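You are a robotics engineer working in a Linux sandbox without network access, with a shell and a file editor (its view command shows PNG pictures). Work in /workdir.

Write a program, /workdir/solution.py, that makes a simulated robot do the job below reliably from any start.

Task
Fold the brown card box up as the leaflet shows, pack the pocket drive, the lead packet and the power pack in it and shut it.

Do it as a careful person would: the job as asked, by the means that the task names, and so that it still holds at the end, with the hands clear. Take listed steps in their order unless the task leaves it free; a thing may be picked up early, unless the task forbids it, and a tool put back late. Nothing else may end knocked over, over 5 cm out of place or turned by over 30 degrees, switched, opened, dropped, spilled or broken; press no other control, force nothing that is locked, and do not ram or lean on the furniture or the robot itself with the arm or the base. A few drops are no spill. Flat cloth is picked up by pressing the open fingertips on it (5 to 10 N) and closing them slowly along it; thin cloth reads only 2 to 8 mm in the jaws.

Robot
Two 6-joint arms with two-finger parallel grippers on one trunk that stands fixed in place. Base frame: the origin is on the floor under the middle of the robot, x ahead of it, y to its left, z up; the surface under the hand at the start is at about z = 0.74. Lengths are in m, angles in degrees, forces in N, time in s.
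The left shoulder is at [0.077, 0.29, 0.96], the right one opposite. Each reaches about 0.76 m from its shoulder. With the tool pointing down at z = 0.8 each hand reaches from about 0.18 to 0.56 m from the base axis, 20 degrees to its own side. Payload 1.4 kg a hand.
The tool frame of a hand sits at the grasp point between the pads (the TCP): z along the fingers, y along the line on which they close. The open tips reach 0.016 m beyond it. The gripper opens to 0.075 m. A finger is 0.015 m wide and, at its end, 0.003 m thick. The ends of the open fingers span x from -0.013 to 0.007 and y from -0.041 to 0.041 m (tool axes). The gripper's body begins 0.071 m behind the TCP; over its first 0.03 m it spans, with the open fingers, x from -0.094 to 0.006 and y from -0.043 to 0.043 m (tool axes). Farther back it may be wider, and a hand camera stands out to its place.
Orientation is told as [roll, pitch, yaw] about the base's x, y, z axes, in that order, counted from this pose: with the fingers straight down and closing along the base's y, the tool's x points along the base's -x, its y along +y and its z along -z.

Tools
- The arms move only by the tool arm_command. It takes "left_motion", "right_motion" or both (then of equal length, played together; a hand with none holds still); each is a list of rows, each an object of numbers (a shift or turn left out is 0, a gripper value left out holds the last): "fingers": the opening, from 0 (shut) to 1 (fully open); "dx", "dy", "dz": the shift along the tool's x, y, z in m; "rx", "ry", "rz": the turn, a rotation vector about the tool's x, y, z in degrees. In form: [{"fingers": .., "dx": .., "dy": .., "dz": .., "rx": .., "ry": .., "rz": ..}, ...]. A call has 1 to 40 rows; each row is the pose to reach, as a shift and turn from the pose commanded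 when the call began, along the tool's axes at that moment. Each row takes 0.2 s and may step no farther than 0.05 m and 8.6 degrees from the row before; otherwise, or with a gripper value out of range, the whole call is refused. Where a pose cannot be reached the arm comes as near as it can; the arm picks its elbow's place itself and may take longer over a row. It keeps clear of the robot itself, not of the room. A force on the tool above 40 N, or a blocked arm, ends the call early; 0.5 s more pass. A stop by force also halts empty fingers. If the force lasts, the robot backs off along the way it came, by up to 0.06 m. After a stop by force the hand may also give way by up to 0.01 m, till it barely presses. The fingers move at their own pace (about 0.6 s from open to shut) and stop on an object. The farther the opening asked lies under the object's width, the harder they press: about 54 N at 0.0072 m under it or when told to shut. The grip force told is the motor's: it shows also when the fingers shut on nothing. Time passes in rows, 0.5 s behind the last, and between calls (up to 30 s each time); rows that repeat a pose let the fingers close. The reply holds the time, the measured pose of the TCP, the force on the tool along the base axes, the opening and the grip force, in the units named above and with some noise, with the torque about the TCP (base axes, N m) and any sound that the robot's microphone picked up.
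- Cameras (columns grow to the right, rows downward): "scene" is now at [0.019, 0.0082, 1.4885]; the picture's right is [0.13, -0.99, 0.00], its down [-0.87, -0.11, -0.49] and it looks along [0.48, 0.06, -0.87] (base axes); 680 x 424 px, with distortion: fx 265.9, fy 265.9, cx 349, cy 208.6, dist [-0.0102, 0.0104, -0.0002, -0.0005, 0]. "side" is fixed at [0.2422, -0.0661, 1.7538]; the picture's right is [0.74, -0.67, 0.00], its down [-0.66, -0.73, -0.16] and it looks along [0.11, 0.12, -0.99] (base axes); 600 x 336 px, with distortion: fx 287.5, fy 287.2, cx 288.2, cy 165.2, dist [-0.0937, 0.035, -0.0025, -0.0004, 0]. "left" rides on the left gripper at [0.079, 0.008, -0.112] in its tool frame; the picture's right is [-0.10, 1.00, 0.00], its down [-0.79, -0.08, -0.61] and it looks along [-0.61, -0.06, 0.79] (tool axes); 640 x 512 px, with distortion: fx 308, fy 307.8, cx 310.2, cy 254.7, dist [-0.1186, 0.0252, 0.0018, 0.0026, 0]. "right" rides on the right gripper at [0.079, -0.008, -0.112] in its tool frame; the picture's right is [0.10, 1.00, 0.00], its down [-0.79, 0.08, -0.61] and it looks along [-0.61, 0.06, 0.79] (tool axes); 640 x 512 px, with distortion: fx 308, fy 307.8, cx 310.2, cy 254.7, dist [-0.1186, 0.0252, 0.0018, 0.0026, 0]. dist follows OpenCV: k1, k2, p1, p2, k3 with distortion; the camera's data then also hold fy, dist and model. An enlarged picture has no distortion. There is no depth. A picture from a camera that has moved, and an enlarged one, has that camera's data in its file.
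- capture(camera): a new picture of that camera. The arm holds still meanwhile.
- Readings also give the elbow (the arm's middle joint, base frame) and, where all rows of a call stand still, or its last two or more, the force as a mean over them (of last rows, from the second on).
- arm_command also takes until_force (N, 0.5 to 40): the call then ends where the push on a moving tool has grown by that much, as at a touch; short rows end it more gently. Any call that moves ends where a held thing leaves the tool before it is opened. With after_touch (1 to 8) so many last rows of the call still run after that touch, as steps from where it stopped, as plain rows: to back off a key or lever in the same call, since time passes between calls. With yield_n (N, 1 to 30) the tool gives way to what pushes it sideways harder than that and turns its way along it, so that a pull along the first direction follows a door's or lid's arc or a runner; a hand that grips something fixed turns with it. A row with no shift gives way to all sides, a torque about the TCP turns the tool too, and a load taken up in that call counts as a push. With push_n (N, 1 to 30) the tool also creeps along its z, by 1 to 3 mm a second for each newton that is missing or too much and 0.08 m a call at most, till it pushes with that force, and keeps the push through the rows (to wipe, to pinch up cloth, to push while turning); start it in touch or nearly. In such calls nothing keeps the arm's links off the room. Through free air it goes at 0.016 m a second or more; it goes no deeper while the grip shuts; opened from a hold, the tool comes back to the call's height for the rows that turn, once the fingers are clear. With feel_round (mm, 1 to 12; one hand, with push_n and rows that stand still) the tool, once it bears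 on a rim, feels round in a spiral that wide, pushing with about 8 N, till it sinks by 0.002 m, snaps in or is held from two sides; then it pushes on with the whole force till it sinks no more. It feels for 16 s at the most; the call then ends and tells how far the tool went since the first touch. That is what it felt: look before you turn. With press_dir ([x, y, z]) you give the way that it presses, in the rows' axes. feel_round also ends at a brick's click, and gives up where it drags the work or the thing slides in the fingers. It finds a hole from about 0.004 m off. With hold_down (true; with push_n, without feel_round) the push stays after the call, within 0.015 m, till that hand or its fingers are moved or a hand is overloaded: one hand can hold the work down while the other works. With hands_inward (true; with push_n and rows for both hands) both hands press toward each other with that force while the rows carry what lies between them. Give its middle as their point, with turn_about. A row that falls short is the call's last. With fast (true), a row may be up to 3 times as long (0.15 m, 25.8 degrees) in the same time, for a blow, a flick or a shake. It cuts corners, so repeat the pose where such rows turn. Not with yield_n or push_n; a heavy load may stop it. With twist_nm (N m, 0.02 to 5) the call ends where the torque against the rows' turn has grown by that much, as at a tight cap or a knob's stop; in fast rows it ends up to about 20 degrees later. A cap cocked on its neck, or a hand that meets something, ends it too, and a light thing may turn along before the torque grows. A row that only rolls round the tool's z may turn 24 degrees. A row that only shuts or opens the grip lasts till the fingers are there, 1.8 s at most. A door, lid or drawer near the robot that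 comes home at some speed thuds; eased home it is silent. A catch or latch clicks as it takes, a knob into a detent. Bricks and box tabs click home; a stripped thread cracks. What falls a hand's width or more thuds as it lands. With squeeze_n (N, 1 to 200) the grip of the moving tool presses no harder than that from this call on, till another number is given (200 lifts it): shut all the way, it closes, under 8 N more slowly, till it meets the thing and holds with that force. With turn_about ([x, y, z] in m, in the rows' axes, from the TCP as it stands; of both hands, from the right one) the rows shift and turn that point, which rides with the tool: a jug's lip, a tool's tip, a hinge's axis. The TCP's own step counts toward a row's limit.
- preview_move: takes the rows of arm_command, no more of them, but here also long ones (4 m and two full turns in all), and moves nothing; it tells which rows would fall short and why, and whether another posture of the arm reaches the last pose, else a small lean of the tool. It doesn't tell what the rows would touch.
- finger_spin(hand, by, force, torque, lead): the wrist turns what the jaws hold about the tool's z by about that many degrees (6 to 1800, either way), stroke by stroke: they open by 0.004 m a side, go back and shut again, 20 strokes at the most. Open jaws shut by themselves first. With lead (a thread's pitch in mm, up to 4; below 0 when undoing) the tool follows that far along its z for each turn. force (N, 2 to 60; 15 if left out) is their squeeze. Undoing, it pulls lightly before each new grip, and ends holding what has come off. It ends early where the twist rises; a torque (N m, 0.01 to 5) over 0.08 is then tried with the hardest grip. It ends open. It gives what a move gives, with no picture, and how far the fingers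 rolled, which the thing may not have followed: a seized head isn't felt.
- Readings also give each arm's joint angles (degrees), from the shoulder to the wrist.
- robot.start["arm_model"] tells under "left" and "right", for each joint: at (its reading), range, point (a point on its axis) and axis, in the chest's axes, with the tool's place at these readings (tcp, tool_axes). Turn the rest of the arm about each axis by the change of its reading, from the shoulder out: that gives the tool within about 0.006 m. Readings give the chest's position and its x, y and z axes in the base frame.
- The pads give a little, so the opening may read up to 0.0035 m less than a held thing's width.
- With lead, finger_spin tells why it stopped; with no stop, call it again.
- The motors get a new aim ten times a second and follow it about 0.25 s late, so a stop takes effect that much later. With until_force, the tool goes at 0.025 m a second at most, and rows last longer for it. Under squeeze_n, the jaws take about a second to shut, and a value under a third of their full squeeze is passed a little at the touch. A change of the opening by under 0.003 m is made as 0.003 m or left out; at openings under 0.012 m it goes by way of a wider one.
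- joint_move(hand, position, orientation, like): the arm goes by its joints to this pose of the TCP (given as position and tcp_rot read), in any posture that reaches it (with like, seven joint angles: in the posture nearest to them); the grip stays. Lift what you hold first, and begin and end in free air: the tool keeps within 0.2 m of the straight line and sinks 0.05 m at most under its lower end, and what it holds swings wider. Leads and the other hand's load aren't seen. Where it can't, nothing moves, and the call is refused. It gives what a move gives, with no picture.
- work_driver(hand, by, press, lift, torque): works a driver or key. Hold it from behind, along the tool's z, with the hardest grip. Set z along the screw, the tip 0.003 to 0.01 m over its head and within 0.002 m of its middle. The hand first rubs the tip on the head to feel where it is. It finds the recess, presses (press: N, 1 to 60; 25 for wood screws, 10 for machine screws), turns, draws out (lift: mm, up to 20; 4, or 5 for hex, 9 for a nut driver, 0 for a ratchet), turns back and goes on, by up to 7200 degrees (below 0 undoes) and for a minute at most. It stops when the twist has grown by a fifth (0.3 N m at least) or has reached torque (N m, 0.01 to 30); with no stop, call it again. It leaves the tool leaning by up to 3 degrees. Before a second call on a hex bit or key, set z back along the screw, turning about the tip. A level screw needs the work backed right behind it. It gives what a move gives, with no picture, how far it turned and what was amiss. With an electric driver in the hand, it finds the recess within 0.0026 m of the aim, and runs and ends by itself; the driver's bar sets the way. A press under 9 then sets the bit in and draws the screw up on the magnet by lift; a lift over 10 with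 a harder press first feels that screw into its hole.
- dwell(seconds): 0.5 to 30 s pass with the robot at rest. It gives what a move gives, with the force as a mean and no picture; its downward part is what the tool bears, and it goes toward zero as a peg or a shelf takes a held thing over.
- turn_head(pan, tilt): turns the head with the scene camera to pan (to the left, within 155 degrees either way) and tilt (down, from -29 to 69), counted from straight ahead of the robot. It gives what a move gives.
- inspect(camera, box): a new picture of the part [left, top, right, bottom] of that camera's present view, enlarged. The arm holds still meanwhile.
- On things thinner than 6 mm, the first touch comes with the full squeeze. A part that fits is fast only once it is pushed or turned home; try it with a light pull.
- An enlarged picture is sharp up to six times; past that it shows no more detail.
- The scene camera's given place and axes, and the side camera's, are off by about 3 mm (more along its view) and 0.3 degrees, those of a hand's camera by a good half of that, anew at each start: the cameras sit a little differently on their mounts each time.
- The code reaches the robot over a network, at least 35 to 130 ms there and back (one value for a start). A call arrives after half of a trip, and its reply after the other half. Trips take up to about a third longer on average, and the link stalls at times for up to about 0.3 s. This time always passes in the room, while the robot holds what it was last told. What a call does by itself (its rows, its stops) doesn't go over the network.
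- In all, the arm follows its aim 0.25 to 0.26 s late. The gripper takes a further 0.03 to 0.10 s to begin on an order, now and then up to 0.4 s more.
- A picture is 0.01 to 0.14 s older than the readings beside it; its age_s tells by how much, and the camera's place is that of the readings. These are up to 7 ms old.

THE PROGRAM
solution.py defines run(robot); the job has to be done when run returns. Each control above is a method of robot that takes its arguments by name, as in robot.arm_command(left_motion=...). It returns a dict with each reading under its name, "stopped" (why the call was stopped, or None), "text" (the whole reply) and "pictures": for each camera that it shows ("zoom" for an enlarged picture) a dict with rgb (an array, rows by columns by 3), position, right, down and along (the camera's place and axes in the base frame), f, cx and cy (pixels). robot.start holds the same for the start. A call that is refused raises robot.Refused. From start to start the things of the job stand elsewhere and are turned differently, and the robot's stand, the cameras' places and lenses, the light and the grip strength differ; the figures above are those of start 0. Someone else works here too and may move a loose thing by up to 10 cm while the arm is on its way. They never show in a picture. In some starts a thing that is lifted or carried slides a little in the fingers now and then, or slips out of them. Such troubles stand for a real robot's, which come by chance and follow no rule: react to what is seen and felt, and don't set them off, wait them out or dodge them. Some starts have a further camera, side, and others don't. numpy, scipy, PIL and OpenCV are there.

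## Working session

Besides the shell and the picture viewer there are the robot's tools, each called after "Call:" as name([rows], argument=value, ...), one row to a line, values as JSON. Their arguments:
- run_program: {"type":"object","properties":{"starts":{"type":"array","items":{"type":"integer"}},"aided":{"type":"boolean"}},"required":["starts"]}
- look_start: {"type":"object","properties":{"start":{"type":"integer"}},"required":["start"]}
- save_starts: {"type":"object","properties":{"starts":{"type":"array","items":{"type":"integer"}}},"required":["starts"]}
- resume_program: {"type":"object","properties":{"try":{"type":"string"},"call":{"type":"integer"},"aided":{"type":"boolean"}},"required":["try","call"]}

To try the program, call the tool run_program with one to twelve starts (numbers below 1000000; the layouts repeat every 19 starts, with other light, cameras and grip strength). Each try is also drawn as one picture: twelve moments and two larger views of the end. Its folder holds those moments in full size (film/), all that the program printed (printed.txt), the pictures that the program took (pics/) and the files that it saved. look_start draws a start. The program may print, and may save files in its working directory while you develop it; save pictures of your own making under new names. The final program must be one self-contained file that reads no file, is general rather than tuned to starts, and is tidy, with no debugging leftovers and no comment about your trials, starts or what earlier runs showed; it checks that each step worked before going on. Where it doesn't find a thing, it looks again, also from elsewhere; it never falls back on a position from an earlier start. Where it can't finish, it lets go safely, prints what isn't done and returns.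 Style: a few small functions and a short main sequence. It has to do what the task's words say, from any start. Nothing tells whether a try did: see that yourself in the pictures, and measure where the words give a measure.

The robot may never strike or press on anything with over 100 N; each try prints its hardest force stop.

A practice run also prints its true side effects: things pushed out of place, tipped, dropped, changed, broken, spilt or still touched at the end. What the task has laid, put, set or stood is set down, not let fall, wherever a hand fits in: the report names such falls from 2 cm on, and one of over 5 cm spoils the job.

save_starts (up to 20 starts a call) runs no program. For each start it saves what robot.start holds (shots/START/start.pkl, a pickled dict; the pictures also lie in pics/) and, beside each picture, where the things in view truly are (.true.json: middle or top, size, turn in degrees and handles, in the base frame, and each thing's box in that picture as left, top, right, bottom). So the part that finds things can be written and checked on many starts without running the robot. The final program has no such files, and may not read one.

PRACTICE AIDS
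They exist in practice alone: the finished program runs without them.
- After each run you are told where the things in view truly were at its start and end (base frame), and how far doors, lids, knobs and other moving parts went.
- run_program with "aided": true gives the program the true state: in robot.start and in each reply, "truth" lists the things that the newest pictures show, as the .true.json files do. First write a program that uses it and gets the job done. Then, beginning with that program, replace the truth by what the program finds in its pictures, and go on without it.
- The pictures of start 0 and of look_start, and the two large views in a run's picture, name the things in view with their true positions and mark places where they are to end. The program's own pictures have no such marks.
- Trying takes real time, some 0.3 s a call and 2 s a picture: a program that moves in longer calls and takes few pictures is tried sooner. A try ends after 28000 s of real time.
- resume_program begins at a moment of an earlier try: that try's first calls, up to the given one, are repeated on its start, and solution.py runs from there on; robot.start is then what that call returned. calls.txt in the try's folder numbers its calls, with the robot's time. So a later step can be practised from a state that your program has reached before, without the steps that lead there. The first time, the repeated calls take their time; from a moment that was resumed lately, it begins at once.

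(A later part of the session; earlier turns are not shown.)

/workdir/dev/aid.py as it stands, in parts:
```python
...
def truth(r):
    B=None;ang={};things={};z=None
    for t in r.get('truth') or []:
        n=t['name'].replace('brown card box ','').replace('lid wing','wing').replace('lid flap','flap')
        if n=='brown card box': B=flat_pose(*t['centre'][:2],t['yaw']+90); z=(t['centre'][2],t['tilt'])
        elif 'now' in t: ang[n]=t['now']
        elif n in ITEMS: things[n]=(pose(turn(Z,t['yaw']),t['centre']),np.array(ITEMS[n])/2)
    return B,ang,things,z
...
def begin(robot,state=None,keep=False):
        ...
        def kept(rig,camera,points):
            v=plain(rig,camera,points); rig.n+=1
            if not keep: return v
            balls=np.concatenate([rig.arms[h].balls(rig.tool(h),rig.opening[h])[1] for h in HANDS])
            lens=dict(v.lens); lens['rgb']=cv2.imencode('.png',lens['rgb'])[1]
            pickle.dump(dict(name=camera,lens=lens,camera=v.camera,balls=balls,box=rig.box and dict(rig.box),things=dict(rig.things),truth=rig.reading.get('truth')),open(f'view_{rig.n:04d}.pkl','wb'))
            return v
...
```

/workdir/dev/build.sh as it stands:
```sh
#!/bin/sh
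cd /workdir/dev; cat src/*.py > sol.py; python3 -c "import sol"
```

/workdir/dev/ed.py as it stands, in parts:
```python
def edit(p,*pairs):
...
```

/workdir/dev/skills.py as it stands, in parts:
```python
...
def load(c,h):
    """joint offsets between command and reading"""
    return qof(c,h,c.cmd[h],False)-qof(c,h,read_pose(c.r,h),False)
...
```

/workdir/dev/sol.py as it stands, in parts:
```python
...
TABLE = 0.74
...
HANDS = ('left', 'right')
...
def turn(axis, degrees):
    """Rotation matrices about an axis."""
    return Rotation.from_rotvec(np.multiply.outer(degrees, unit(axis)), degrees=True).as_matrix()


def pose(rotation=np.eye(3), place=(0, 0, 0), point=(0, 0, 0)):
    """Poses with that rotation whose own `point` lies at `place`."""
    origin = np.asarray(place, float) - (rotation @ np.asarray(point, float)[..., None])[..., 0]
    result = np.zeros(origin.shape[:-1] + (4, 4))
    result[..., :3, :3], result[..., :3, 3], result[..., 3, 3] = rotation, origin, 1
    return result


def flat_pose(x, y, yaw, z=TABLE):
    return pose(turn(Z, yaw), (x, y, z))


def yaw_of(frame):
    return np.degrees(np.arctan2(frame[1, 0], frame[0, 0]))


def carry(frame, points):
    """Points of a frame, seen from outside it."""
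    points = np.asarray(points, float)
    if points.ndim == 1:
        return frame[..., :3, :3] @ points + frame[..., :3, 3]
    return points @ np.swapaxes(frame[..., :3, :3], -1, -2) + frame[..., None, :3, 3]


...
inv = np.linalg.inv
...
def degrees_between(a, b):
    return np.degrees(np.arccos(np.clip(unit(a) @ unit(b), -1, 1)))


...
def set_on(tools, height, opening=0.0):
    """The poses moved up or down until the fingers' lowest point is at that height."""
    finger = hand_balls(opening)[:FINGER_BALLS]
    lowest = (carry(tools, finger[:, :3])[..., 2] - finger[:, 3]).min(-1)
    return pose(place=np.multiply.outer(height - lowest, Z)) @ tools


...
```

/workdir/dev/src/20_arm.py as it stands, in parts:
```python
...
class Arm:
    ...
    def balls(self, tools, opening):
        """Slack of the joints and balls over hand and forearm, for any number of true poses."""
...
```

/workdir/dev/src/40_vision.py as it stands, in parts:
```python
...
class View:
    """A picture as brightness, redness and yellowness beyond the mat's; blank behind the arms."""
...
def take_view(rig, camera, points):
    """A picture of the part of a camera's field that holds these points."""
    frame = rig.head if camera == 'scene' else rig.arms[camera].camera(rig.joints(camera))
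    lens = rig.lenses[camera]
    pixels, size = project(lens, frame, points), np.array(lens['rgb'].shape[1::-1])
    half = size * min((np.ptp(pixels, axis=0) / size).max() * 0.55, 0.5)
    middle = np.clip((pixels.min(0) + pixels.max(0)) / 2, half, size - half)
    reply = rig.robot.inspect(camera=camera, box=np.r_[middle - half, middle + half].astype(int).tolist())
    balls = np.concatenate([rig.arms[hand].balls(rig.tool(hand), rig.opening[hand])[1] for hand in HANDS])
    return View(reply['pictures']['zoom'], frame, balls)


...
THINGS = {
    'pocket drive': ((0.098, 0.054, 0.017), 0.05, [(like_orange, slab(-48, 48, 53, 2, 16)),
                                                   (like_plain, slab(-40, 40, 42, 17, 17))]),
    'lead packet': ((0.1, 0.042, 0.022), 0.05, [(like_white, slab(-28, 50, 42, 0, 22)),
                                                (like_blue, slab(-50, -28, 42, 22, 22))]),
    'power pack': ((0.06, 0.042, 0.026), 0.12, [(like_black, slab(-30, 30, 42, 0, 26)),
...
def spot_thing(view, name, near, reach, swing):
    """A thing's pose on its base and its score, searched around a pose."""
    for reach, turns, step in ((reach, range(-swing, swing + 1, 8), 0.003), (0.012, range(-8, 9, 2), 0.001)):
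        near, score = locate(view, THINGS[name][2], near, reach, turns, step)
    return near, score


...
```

View /tmp/a.png

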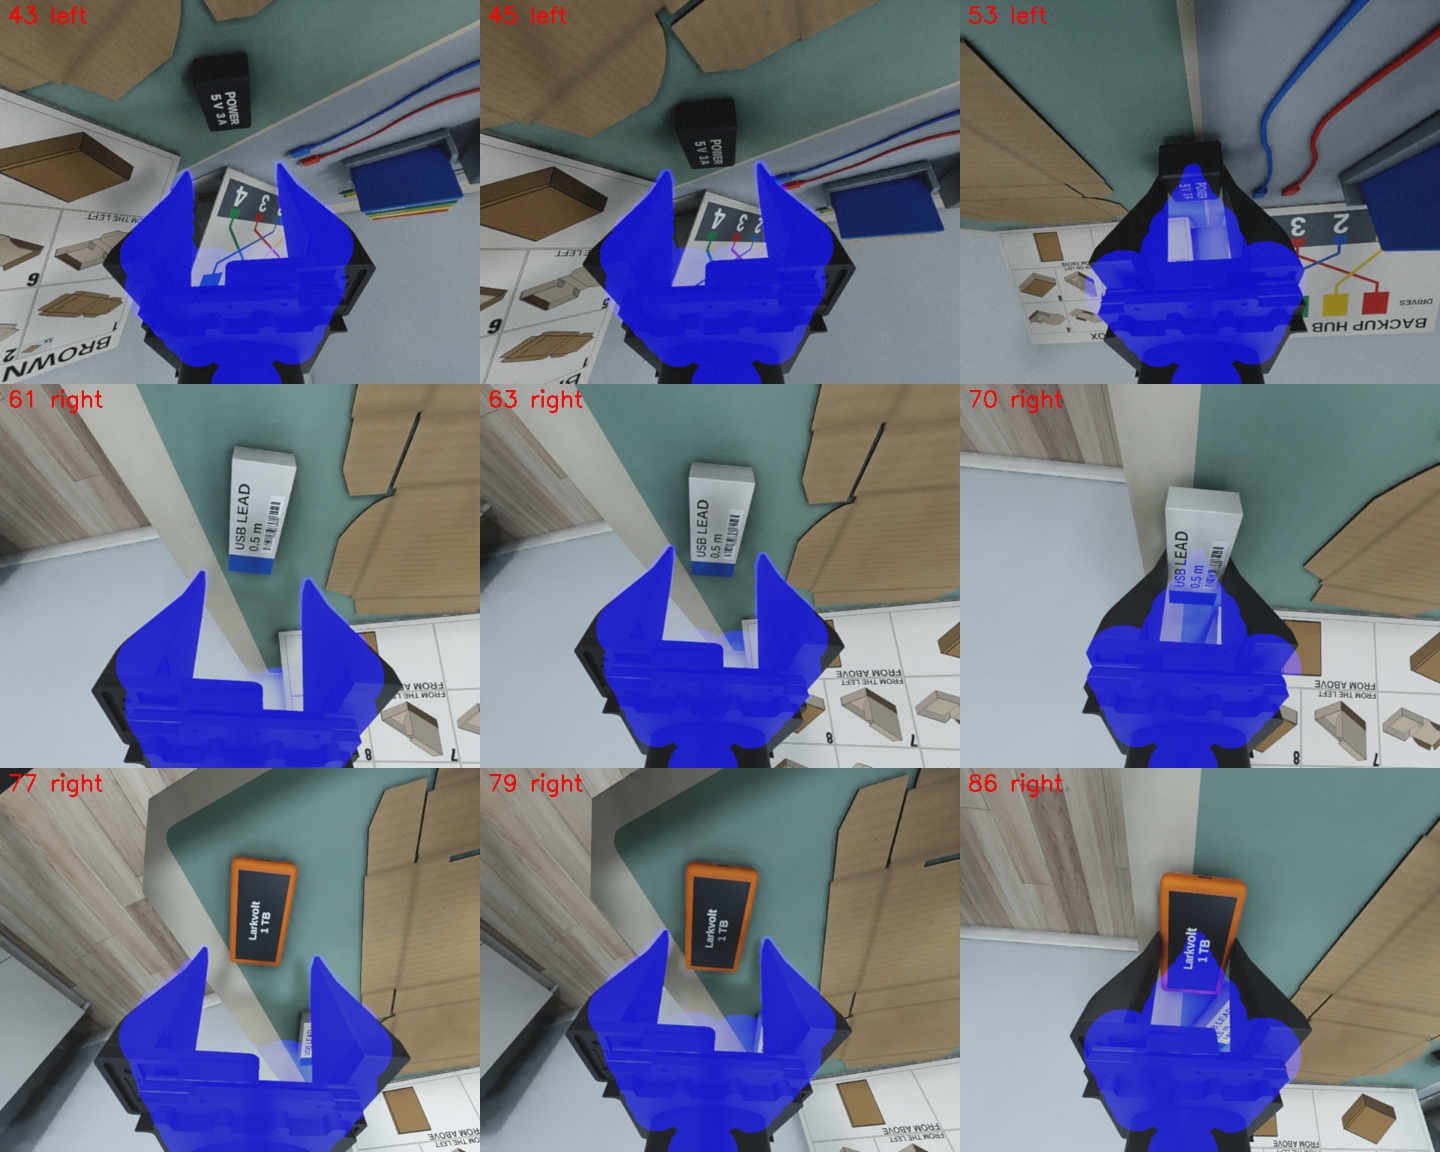

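```bash
cd /workdir; grep -n "^stop" runs/064_start21/log.txt | cut -c1-260; echo; cut -c1-200 runs/064_start22/log.txt | grep -v "thing\|look\|grip" | tail -48
```

```text
26:stop stopped in row 6 (right hand): the held thing left the tool; the commanded pose is now the measured one [[0.3, 1.2, 0.5], [3.7, 0.4, -1.3]]
35:stop stopped in row 2 (right hand): the held thing left the tool; the commanded pose is now the measured one [[-0.1, 0.3, -0.8], [0.6, 0.6, 0.7]]
49:stop stopped in row 5 (right hand): the force on the tool passed its limit at 47 N (the readings are from after the stop); the commanded pose is now the measured one [[5.9, -2.9, -6.1], [1.4, -1.7, 10.6]]
58:stop stopped in row 15 (right hand): the force on the tool passed its limit at 46 N (the readings are from after the stop); the commanded pose is now the measured one [[3.2, -2.0, -5.7], [0.9, -1.3, 12.1]]
63:stop stopped in row 16 (right hand): the force on the tool passed its limit at 47 N (the readings are from after the stop); the commanded pose is now the measured one [[3.3, -1.6, -5.6], [2.4, -3.1, 14.9]]

158 STEP right side fold_side 0 t=284
  plan r rs 43 up 0,0 cam -100,6 tip -30,-141,8 | up -15,35 cam -81,-58 tip 0,0,3
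167 SEEN 0.96 lbe=92 rbe=-6 rfe=-7 rs=82 at [412.9 -81.4] 3.6
167 STEP right back ear fold_ear 0 t=316
  plan r rbe 37 up -17,1 cam -79,-59 tip 109,-114,28 | up -31,36 cam -57,-81 tip 0,0,4
177 SEEN 0.91 lbe=91 rbe=78 rfe=-7 rs=74 at [412.  -80.3] 3.6 TRUE rbe=83
177 STEP right front ear fold_ear 0 t=353
  plan r rfe 33 up -17,1 cam -71,69 tip -113,-119,25 | up 2,34 cam -100,6 tip 0,0,3
186 SEEN 0.93 lbe=92 rbe=84 rfe=76 rs=75 at [412.2 -80.3] 3.6
186 STEP left side raise_side 0 t=384
  plan l lbe 44 up 0,61 cam 0,79 tip 71,110,30 | up -35,-15 cam 70,-70 tip 0,0,4
196 SEEN 0.89 lbe=90 ls=49 rbe=85 rfe=76 rs=76 at [412.8 -81.3] 3.2
196 STEP left front ear fold_ear 0 t=415
  plan l lfe 23 up 2,34 cam 80,56 tip -116,125,17 | up 0,0 cam -96,-29 tip 0,0,2
stop row 5 (row 5: the arm would meet the other arm; short by 0.019 m and 0.0 degrees) [[0.3, -0.1, -0.4], [-0.4, -0.9, 15.6]]
stop row 1 (row 1: the arm would meet the other arm; short by 0.006 m and 0.0 degrees) [[0.1, 0.1, -1.1], [-0.1, -1.3, 17.0]]
stop row 2 (row 2: the arm would meet the other arm; short by 0.005 m and 0.0 degrees) [[0.4, 0.4, -1.3], [0.8, -1.1, 17.4]]
stop row 4 (row 4: the arm would meet the other arm; short by 0.004 m and 0.0 degrees) [[0.2, -0.8, 1.3], [-0.1, -0.5, 17.4]]
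Setback: a hand was stopped: row 4 (row 4: the arm would meet the other arm; short by 0.004 m and 0.0 degrees)
211 SEEN 0.92 lbe=89 lfe=91 ls=44 rbe=84 rfe=76 rs=76 at [413.  -81.7] 3.4
211 STEP front wall crease_front 0 t=450
bring 2 [ 437.5 -107.9] 14.0
  plan l lbe 12 up -1,27 cam -11,96 tip 74,83,32 | False
216 SEEN 0.89 lbe=87 lfe=90 ls=45 rbe=84 rfe=76 rs=75 at [ 432.5 -104.9] 12.6
  plan l lbe 37 up -12,71 cam 7,71 tip 65,85,59 | up -37,-9 cam -79,55 tip -87,0,3
226 SEEN 0.83 fw=23 lbe=87 lfe=89 ls=45 rbe=85 rfe=75 rs=76 at [ 436. -105.] 13.3
226 STEP wall top crease_top 0 t=498
bring 8 [ 462.5 -137.9] 27.0
  plan l lbe 13 up -3,43 cam -15,89 tip 70,77,33 | False
231 SEEN 0.85 fw=22 lbe=85 lfe=88 ls=45 rbe=84 rfe=75 rs=75 at [ 459.3 -135.1] 26.1
  plan r iw 63 up -64,-22 cam -13,98 tip -149,-60,4 | up -23,30 cam -96,6 tip -87,0,3
240 SEEN 0.88 fw=18 lbe=86 lfe=88 ls=46 rbe=83 rfe=75 rs=75 wt=22 at [ 460.9 -131.5] 28.2 TRUE wt=29
240 STEP inner wall roll_front 0 t=547
bring 1 [ 462.5 -137.9] 27.0
  plan l lbe 12 up 3,41 cam -5,91 tip 73,80,33 | False
245 SEEN 0.88 fw=18 iw=3 lbe=84 lfe=88 ls=45 rbe=83 rfe=75 rs=75 wt=22 at [ 464.1 -135.5] 27.5 TRUE wt=29
  plan r fw 0 up -22,-17 cam 0,-98 tip -144,-28,44 | False
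  plan l lbe 28 up 0,74 cam 0,68 tip 71,76,33 | False
  plan l fw 32 up 0,50 cam -100,0 tip -67,85,46 | False
rolled 8.6 0
rolled 15.7 0
rolled 8.3 0
rolled 16.3 0
rolled 8.3 0
rolled 16.3 0
rolled 8.3 0
poor 0.03
Setback: the box is not in view
```

```bash
cd /workdir; cut -c1-200 runs/064_start32/log.txt | grep -v "thing\|look\|grip" | tail -44; echo -----;  cut -c1-200 runs/064_start28/log.txt | grep -v "thing\|look\|grip" | tail -26
```

```text
167 SEEN 0.99 lbe=92 at [417.2  87.4] 8.9
167 STEP right side crease_side 0 t=274
  plan l lbe 32 up -2,73 cam 3,69 tip 70,108,59 | up 0,0 cam -66,75 tip 0,-113,2
177 SEEN 0.82 lbe=90 rs=26 at [416.  96.] 9.0 TRUE ls=3
177 STEP right side fold_side 0 t=308
  plan r rs 40 up -20,-14 cam -97,17 tip 0,-138,8 | up 0,0 cam -86,-52 tip 0,25,2
186 SEEN 0.94 lbe=90 rbe=-4 rfe=-4 rs=81 at [415.3  97.3] 9.2 TRUE ls=3
186 STEP right back ear fold_ear 0 t=337
  plan r rbe 51 up -38,-28 cam -92,21 tip 108,-108,26 | up 5,34 cam -98,-17 tip 0,0,3
195 SEEN 0.92 lbe=91 rbe=88 rfe=-4 rs=82 at [415.1  97.6] 9.2 TRUE ls=3
195 STEP right front ear fold_ear 0 t=365
  plan r rfe 24 up -22,-31 cam 38,-90 tip -114,-113,28 | up 3,17 cam -87,48 tip 0,0,3
204 SEEN 0.88 lbe=90 rbe=88 rfe=76 rs=80 at [414.9  97.2] 9.1 TRUE ls=3
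204 STEP left side raise_side 0 t=393
  plan l lbe 40 up 0,68 cam 0,73 tip 71,109,30 | up -52,-9 cam 58,-77 tip 0,0,4
216 SEEN 0.89 lbe=90 ls=48 rbe=88 rfe=75 rs=79 at [416.   95.3] 8.0
216 STEP left front ear fold_ear 0 t=428
  plan l lfe 32 up -20,-15 cam -59,-77 tip -117,127,18 | up -7,-50 cam -84,-44 tip 0,0,4
225 SEEN 0.88 lbe=89 lfe=90 ls=41 rbe=88 rfe=75 rs=80 at [416.4  95.2] 8.1
225 STEP front wall crease_front 0 t=459
bring 4 [385.   44.2] 27.0
  plan l lbe 1 up 2,-2 cam -18,98 tip 35,83,32 | False
230 SEEN 0.89 lbe=88 lfe=91 ls=42 rbe=87 rfe=76 rs=80 at [385.8  48. ] 26.8
  plan l lbe 54 up 3,34 cam -27,91 tip 62,92,56 | up -43,-50 cam 46,-84 tip -87,0,4
241 SEEN 0.83 fw=24 lbe=78 lfe=89 ls=43 rbe=88 rfe=74 rs=78 at [376.2  43.5] 26.1 TRUE lbe=74
241 STEP wall top crease_top 0 t=522
bring 2 [360.   44.2] 53.0
  plan l lbe 5 up 16,-1 cam -35,93 tip 44,114,32 | False
246 SEEN 0.83 fw=23 lbe=79 lfe=89 ls=43 rbe=88 rfe=74 rs=79 at [359.9  46.6] 52.0
  plan r iw 53 up -49,-18 cam 28,89 tip -153,-60,4 | up 14,11 cam -62,79 tip -87,0,2
255 SEEN 0.89 fw=18 iw=4 lbe=80 lfe=90 ls=43 rbe=88 rfe=75 rs=79 wt=22 at [360.6  47.8] 52.6 TRUE iw=1
255 STEP inner wall roll_front 0 t=563
  plan r fw 11 up -22,-9 cam 0,100 tip -144,-28,44 | False
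  plan l lbe 16 up 0,36 cam 0,93 tip 71,83,32 | False
  plan l fw 57 up 34,32 cam -94,12 tip -67,85,47 | False
rolled 8.5 0
rolled 15.4 0
rolled 8.5 0
rolled 15.1 0
rolled 8.4 0
rolled 15.1 0
rolled 8.4 0
poor 0.03
Setback: the box is not in view
-----
130 STEP left back ear pry_ear 0 t=194
  plan l lbe 0 up -22,18 cam -94,22 tip 113,117,4 | up 0,0 cam -71,70 tip 0,0,2
pry 7.5 5.8
136 SEEN 0.98 lbe=27 at [342.2 -57.5] -15.6
136 STEP left back ear fold_ear 0 t=213
  plan l lbe 33 up -9,33 cam -26,-92 tip 122,117,14 | up 5,-17 cam -91,40 tip 0,0,3
145 SEEN 0.98 lbe=91 at [342.8 -57.4] -15.6
145 STEP right side crease_side 0 t=238
  plan l lbe 49 up -32,32 cam -16,-94 tip 73,111,58 | up 0,0 cam -71,70 tip 0,-113,2
155 SEEN 0.66 lbe=92 rs=25 at [363.9 -65.4] -8.5
155 STEP right side fold_side 0 t=272
  plan r rs 43 up 0,0 cam -62,78 tip 0,-142,9 | up -5,34 cam -99,-15 tip 0,0,3
164 SEEN 0.69 lbe=91 rbe=-10 rfe=-11 rs=84 at [363.4 -65.8] -8.4
164 STEP right back ear fold_ear 0 t=301
  plan r rbe 25 up 0,0 cam -99,-15 tip 112,-116,20 | up -22,31 cam -67,-73 tip 0,0,3
173 SEEN 0.70 lbe=91 rbe=-8 rfe=-12 rs=85 at [360.7 -66.3] -8.1
173 STEP right back ear fold_ear 1 t=330
  plan r rbe 24 up 0,0 cam -99,-14 tip 112,-114,20 | up -22,31 cam -68,-73 tip 0,0,3
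182 SEEN 0.71 lbe=91 rbe=-4 rfe=-12 rs=85 at [361.2 -66.1] -8.0
182 STEP right back ear fold_ear 2 t=359
  plan r rbe 25 up 0,0 cam -99,-14 tip 112,-110,20 | up -22,31 cam -68,-73 tip 0,0,3
191 SEEN 0.66 lbe=90 rbe=-3 rfe=-12 rs=84 at [360.1 -65.7] -8.0
191 STEP right back ear fold_ear 3 t=388
  plan r rbe 25 up 0,0 cam -99,-14 tip 113,-110,20 | up -22,31 cam -68,-73 tip 0,0,3
201 SEEN 0.70 lbe=90 rbe=-3 rfe=-12 rs=85 at [360.3 -65.6] -8.0
Setback: the right back ear does not stay folded
```

```bash
cd /workdir; cat > /tmp/e.py <<'E'
import sys; sys.path.insert(0,'dev'); from ed import edit
edit('40_vision.py',("""rig.arms[hand].balls(rig.tool(hand), rig.opening[hand])[1] for hand in HANDS])""","""rig.arms[hand].balls(rig.tool(hand), rig.reading[f'{hand}_width'])[1] for hand in HANDS])"""))
E
python /tmp/e.py; sed -i "s/rig.arms\[h\].balls(rig.tool(h),rig.opening\[h\])/rig.arms[h].balls(rig.tool(h),rig.reading[h+'_width'])/" dev/aid.py; sh dev/build.sh
cat > /tmp/v2.py <<'E'
import sys,glob; sys.path.insert(0,'/workdir/dev')
from aid import *
ims=[]
for run in sorted(glob.glob('runs/064_start*')):
    st=pickle.load(open(run+'/state_41.pkl','rb'))
    for f in sorted(glob.glob(run+'/view_*.pkl')):
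        n=int(f[-8:-4])
        if n<42: continue
        d=pickle.load(open(f,'rb'))
        if d['name']=='scene': continue
        hand=d['name']; arm=st['arms'][hand]; tool=d['camera']@inv(arm.mount)
        # nearest truth thing
        _,_,th,_=truth({'truth':d['truth']})
        k=0 if hand=='left' else len(d['balls'])//2
        b=d['balls'][k:k+len(d['balls'])//2]
        if not np.allclose(b[:,:3],arm.balls(tool,0)[1][:,:3],atol=0.004): continue
        if tool[2,3]>0.86: continue
        for name,(fr,half) in d['things'].items(): pass
        ims.append((f,hand,tool,arm))
print(len(ims))
out=[]
for f,hand,tool,arm in ims:
    d=pickle.load(open(f,'rb')); d['lens']['rgb']=cv2.imdecode(d['lens']['rgb'],1)
    best=[]
    for name,(size,thr,_) in THINGS.items():
        v=View(d['lens'],d['camera'],arm.balls(tool,size[1])[1])
        g=carry(tool,(0,0,0.008)); z=set_on(tool,TABLE+0.006)[2,3]
        exp=flat_pose(g[0],g[1],yaw_of(tool@pose(turn(Z,0))) ,TABLE+tool[2,3]-z)
        for flip in (0,180):
            e=exp@pose(turn(Z,flip))
            fr,s=spot_thing(v,name,e,0.02,16)
            best.append((s/thr,s,name,(inv(e)@fr)[:2,3]*1e3,yaw_of(inv(e)@fr)))
    b=max(best,key=lambda b:b[0])
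    print(f[5:],f'{b[1]:.2f}',b[2],b[3],round(b[4]),'pitch',round(degrees_between(-tool[:3,2],Z)))
E
python /tmp/v2.py 2>&1 | tail -50
```

```text
/workdir/dev/sol.py:724: RuntimeWarning: invalid value encountered in divide
  fit = fit * np.maximum(cv2.matchTemplate(picture, mask / mask.sum() - ring / ring.sum(), cv2.TM_CCORR), 0)
34
064_start20/view_0052.pkl 0.26 lead packet [-1. -0.] -2 pitch 15
064_start20/view_0066.pkl 0.18 power pack [ 1. -2.] 0 pitch 0
064_start20/view_0083.pkl 0.21 pocket drive [2. 1.] 0 pitch 5
064_start20/view_0105.pkl 0.13 power pack [ 2. -0.] -2 pitch 0
064_start20/view_0352.pkl 0.33 lead packet [-3.6 -0.5] 0 pitch 15
064_start20/view_0355.pkl 0.33 lead packet [-3.6 -0.5] 0 pitch 15
064_start20/view_0376.pkl 0.21 pocket drive [2.1 0.6] 0 pitch 1
064_start20/view_0379.pkl 0.21 pocket drive [2.1 0.6] 0 pitch 1
064_start20/view_0411.pkl 0.04 power pack [-7.6  3.9] 2 pitch 20
064_start20/view_0440.pkl 0.04 power pack [-7.9 -4.8] -10 pitch 10
064_start21/view_0066.pkl 0.31 lead packet [ 3. -0.] 0 pitch 10
064_start22/view_0052.pkl 0.08 lead packet [-0.  0.] -2 pitch 20
064_start22/view_0076.pkl 0.22 pocket drive [1. 0.] 0 pitch 0
064_start22/view_0090.pkl 0.08 lead packet [ 1. -0.] -2 pitch 20
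064_start22/view_0115.pkl 0.09 lead packet [ 2. -1.] 0 pitch 20
064_start24/view_0053.pkl 0.11 power pack [-1.  2.] 0 pitch 35
064_start24/view_0070.pkl 0.03 power pack [-9. -5.] -4 pitch 15
064_start24/view_0086.pkl 0.19 pocket drive [1. 0.] 0 pitch 1
064_start24/view_0100.pkl 0.13 power pack [-3.  2.] 2 pitch 30
064_start24/view_0118.pkl 0.03 power pack [-7. -6.] -4 pitch 15
064_start24/view_0134.pkl 0.13 power pack [0. 2.] 0 pitch 30
064_start24/view_0151.pkl 0.03 power pack [-8. -3.] -2 pitch 15
064_start28/view_0053.pkl 0.39 lead packet [-0. -2.] 2 pitch 15
064_start28/view_0067.pkl 0.15 power pack [0. 1.] 0 pitch 0
064_start28/view_0093.pkl 0.15 power pack [1. 1.] 0 pitch 0
064_start28/view_0110.pkl 0.18 pocket drive [-1.  1.] 2 pitch 5
064_start28/view_0124.pkl 0.16 power pack [0. 1.] 0 pitch 0
064_start32/view_0052.pkl 0.04 power pack [-18.  -12.1] 24 pitch 40
064_start32/view_0068.pkl 0.10 power pack [ 2. -0.] 0 pitch 24
064_start32/view_0084.pkl 0.18 pocket drive [0. 1.] 0 pitch 0
064_start32/view_0098.pkl 0.03 power pack [ 3. -7.] 24 pitch 40
064_start32/view_0114.pkl 0.10 power pack [ 2. -0.] -2 pitch 25
064_start32/view_0130.pkl 0.00 lead packet [-12.   2.] -2 pitch 40
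064_start32/view_0146.pkl 0.10 power pack [3. 1.] -2 pitch 25
```

```bash
cd /workdir; python - <<'E'
import pickle,glob
d=pickle.load(open('runs/064_start21/view_0066.pkl','rb'))
print([t for t in d['truth'] if 'packet' in t['name']])
E
grep -i "slid\|slip\|moved\|someone" runs/064_start*/printed.txt runs/064_start*/*.txt 2>/dev/null | grep -v log.txt | cut -c1-200 | head; ls runs/064_start21 | grep -v pkl; sed -n 60,75p runs/064_start21/calls.txt | cut -c1-160; cut -c1-200 runs/064_start20/log.txt | tail -75
```

```text
[{'name': 'lead packet', 'centre': [0.438, -0.296, 0.768], 'size': [0.1, 0.042, 0.022], 'yaw': -179.0, 'tilt': 1, 'foot_top_z': [0.756, 0.779]}]
runs/064_start20/printed.txt:RESULT False ['pack the power pack'] clicks 1 ['the power pack has moved', 'the power pack has moved', 'the power pack has moved', 'the lead packet is not in the fingers',
runs/064_start21/printed.txt:RESULT False ['fold the right side'] clicks 0 ['the lead packet has moved', 'the lead packet is not in the fingers', 'the lead packet is not in the fingers', 'a hand was s
runs/064_start22/printed.txt:RESULT False ['fold the back wall'] clicks 0 ['the lead packet has moved', 'the power pack has moved', 'the lead packet has moved', 'the power pack has moved', 'the lead p
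runs/064_start24/printed.txt:RESULT False ['fold the wall top'] clicks 0 ['the power pack has moved', 'the lead packet has moved', 'the power pack has moved', 'the lead packet has moved', 'the power p
runs/064_start28/printed.txt:RESULT False ['fold the right back ear'] clicks 0 ['the power pack has moved', 'the pocket drive has moved', 'the power pack has moved', 'the power pack has moved', 'the r
runs/064_start32/printed.txt:RESULT False ['fold the back wall'] clicks 0 ['the lead packet has moved', 'the power pack has moved', 'the lead packet has moved', 'the power pack has moved', 'the lead p
runs/064_start20/printed.txt:RESULT False ['pack the power pack'] clicks 1 ['the power pack has moved', 'the power pack has moved', 'the power pack has moved', 'the lead packet is not in the fingers',
runs/064_start21/printed.txt:RESULT False ['fold the right side'] clicks 0 ['the lead packet has moved', 'the lead packet is not in the fingers', 'the lead packet is not in the fingers', 'a hand was s
runs/064_start22/printed.txt:RESULT False ['fold the back wall'] clicks 0 ['the lead packet has moved', 'the power pack has moved', 'the lead packet has moved', 'the power pack has moved', 'the lead p
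runs/064_start24/printed.txt:RESULT False ['fold the wall top'] clicks 0 ['the power pack has moved', 'the lead packet has moved', 'the power pack has moved', 'the lead packet has moved', 'the power p
calls.txt
film
film.png
log.txt
pics
printed.txt
solution.py
60 88.5 s arm_command
61 89.2 s arm_command
62 90.0 s arm_command
63 93.2 s arm_command
64 94.0 s arm_command
65 96.8 s arm_command
66 96.8 s inspect
67 104.9 s arm_command
68 105.9 s arm_command
69 106.7 s joint_move
70 107.5 s joint_move
71 107.5 s inspect
72 111.0 s arm_command
73 111.0 s inspect
74 112.3 s arm_command
75 112.3 s inspect
  plan r rs 0 up 0,0 cam -100,0 tip 22,-77,21 | False
285 SEEN 0.80 bw=15 flap=5 fw=90 iw=92 lbe=90 lfe=90 ls=90 lw=101 rbe=86 rfe=90 rs=90 rw=5 wt=87 at [256.8 -61.8] 19.7 TRUE lw=93
  plan r rw 78 up -26,-72 cam -96,11 tip 220,-108,4 | up 0,0 cam -94,-35 tip 185,0,2
294 SEEN 0.76 bw=7 flap=3 fw=90 iw=92 lbe=90 lfe=90 ls=90 lw=97 rbe=87 rfe=90 rs=90 rw=110 wt=87 at [256.3 -61.2] 19.8 TRUE lw=93
294 STEP flap fold_on_lid 0 t=764
bring 6 [300.  -88.8] 53.0
  plan r rs 0 up 0,0 cam -98,-19 tip 58,-103,21 | False
299 SEEN 0.77 bw=8 fw=90 iw=92 lbe=91 lfe=90 ls=90 lw=97 rbe=85 rfe=90 rs=90 rw=118 wt=87 at [300.7 -89.8] 52.3 TRUE lw=93
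  plan l flap 74 up 70,34 cam -35,93 tip 274,50,4 | up 0,0 cam 38,92 tip 170,0,2
308 SEEN 0.78 bw=7 flap=72 fw=90 iw=92 lbe=91 lfe=90 ls=90 lw=97 rbe=85 rfe=90 rs=90 rw=119 wt=87 at [301.3 -92.5] 53.0 TRUE lw=93
308 STEP back wall raise_back 0 t=810
bring 1 [385.  -28.8] 48.0
  plan r ls 0 up 0,0 cam -100,2 tip 56,89,21 | False
313 SEEN 0.83 bw=7 flap=68 fw=90 iw=92 lbe=89 lfe=90 ls=90 lw=97 lid=3 rbe=85 rfe=90 rs=90 rw=119 wt=87 at [383.2 -30. ] 47.8 TRUE lw=93
  plan l lid 23 up 26,46 cam -42,85 tip 255,40,16 | up -67,3 cam -73,12 tip 0,0,5
322 SEEN 0.79 bw=38 flap=72 fw=90 iw=92 lbe=90 lfe=90 ls=90 lw=96 rbe=85 rfe=90 rs=90 rw=119 wt=87 at [383.5 -29.7] 47.7 TRUE lw=93
  thing lead packet scene 0.29 [ 560.  -243.1] 2
323 STEP lead packet pack 0 t=863
  plan r lp 17 up -26,0 cam -97,0 tip 9,56,9 | False
  look lp 0.47 [-1.  0.] 0
  look lp 0.41 [-1.  0.] 0
grip lead packet 42.0 41.2
stop stopped in row 2 (right hand): the held thing left the tool; the commanded pose is now the measured one [[0.0, -0.3, -1.2], [9.1, 0.8, -1.4]]
Setback: the lead packet is not in the fingers
340 SEEN 0.78 bw=38 flap=74 fw=90 iw=92 lbe=90 lfe=90 ls=90 lw=96 rbe=85 rfe=90 rs=90 rw=120 wt=87 at [383.3 -30.5] 47.7 TRUE lw=93
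  thing lead packet scene 0.29 [ 557.  -243.1] 2
341 STEP lead packet pack 1 t=888
  plan r lp 17 up -26,0 cam -97,0 tip 9,56,9 | False
  look lp 0.47 [-2.   1.1] 2
  look lp 0.41 [0. 0.] -0
grip lead packet 42.0 40.7
  look lp 0.13 [-2.2 -2. ] -2
355 SEEN 0.68 bw=39 flap=73 fw=90 iw=92 lbe=93 lfe=90 ls=90 lw=96 rbe=85 rfe=90 rs=90 rw=120 wt=87 at [383.9 -29.1] 47.6 TRUE lw=93
363 SEEN 0.80 bw=38 flap=73 fw=90 iw=92 lbe=91 lfe=90 ls=90 lw=97 rbe=86 rfe=90 rs=90 rw=120 wt=87 at [383.2 -29.8] 47.6 TRUE lw=93
  thing lead packet scene 0.56 [349.9  16.5] 48
  thing pocket drive scene 0.17 [ 439.  -240.1] -0
365 STEP pocket drive pack 0 t=914
  plan r pd 7 up 0,0 cam -100,0 tip 7,-50,8 | False
  look pd 0.21 [ 1. -1.] 0
  look pd 0.21 [-1. -1.] 0
grip pocket drive 54.0 53.8
  look pd 0.07 [0.7 0.7] -0
379 SEEN 0.67 bw=39 flap=73 fw=90 iw=92 lbe=91 lfe=90 ls=90 lw=95 rbe=89 rfe=90 rs=90 rw=120 wt=87 at [383.7 -30.1] 47.7 TRUE rw=87
387 SEEN 0.80 bw=39 flap=73 fw=90 iw=92 lbe=91 lfe=90 ls=90 lw=95 rbe=85 rfe=90 rs=90 rw=120 wt=87 at [383.5 -29.4] 47.7
  thing pocket drive scene 0.21 [429.  -55.8] -132
  thing power pack scene 0.21 [391.1 241.9] 20
389 STEP power pack pack 0 t=937
  plan l pp 51 up 0,34 cam 0,94 tip 5,4,9 | False
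  look pp 0.21 [3.9 5. ] -4
  look pp 0.12 [1.2 0.7] -0
Setback: the power pack has moved
399 SEEN 0.80 bw=39 flap=72 fw=90 iw=92 lbe=90 lfe=90 ls=90 lw=95 rbe=85 rfe=90 rs=90 rw=119 wt=87 at [383.7 -29.6] 47.8
  thing power pack scene 0.21 [391.1 241.9] 20
400 STEP power pack pack 1 t=947
  plan l pp 55 up 0,34 cam 0,94 tip 5,4,9 | False
  look pp 0.21 [3.6 4. ] -2
  look pp 0.13 [1.9 2.5] -2
grip power pack 60.0 59.8
  look pp 0.01 [-0.4  6.4] -14
Setback: the power pack has moved
poor 0.06
423 SEEN 0.79 bw=37 flap=71 fw=90 iw=92 lbe=90 lfe=90 ls=90 lw=95 rbe=86 rfe=90 rs=90 rw=117 wt=87 at [ 373.4 -126.5] 27.9
  thing power pack scene 0.22 [393.1 242.9] -164
424 STEP power pack pack 2 t=974
bring 3 [385.  -58.8] 48.0
  plan l ls 0 up 0,0 cam 99,12 tip 33,118,21 | False
429 SEEN 0.81 bw=37 flap=72 fw=90 iw=92 lbe=90 lfe=90 ls=90 lw=96 rbe=85 rfe=90 rs=90 rw=121 wt=87 at [384.2 -64. ] 46.6
  plan l pp 29 up 0,17 cam 0,98 tip 5,6,9 | False
  look pp 0.21 [-4. -3.] -2
  look pp 0.14 [-1.5 -1.7] -0
grip power pack 60.0 59.9
  look pp 0.01 [-5.  -0.6] 10
Setback: the power pack has moved
poor 0.06
Setback: the box is not in view
```

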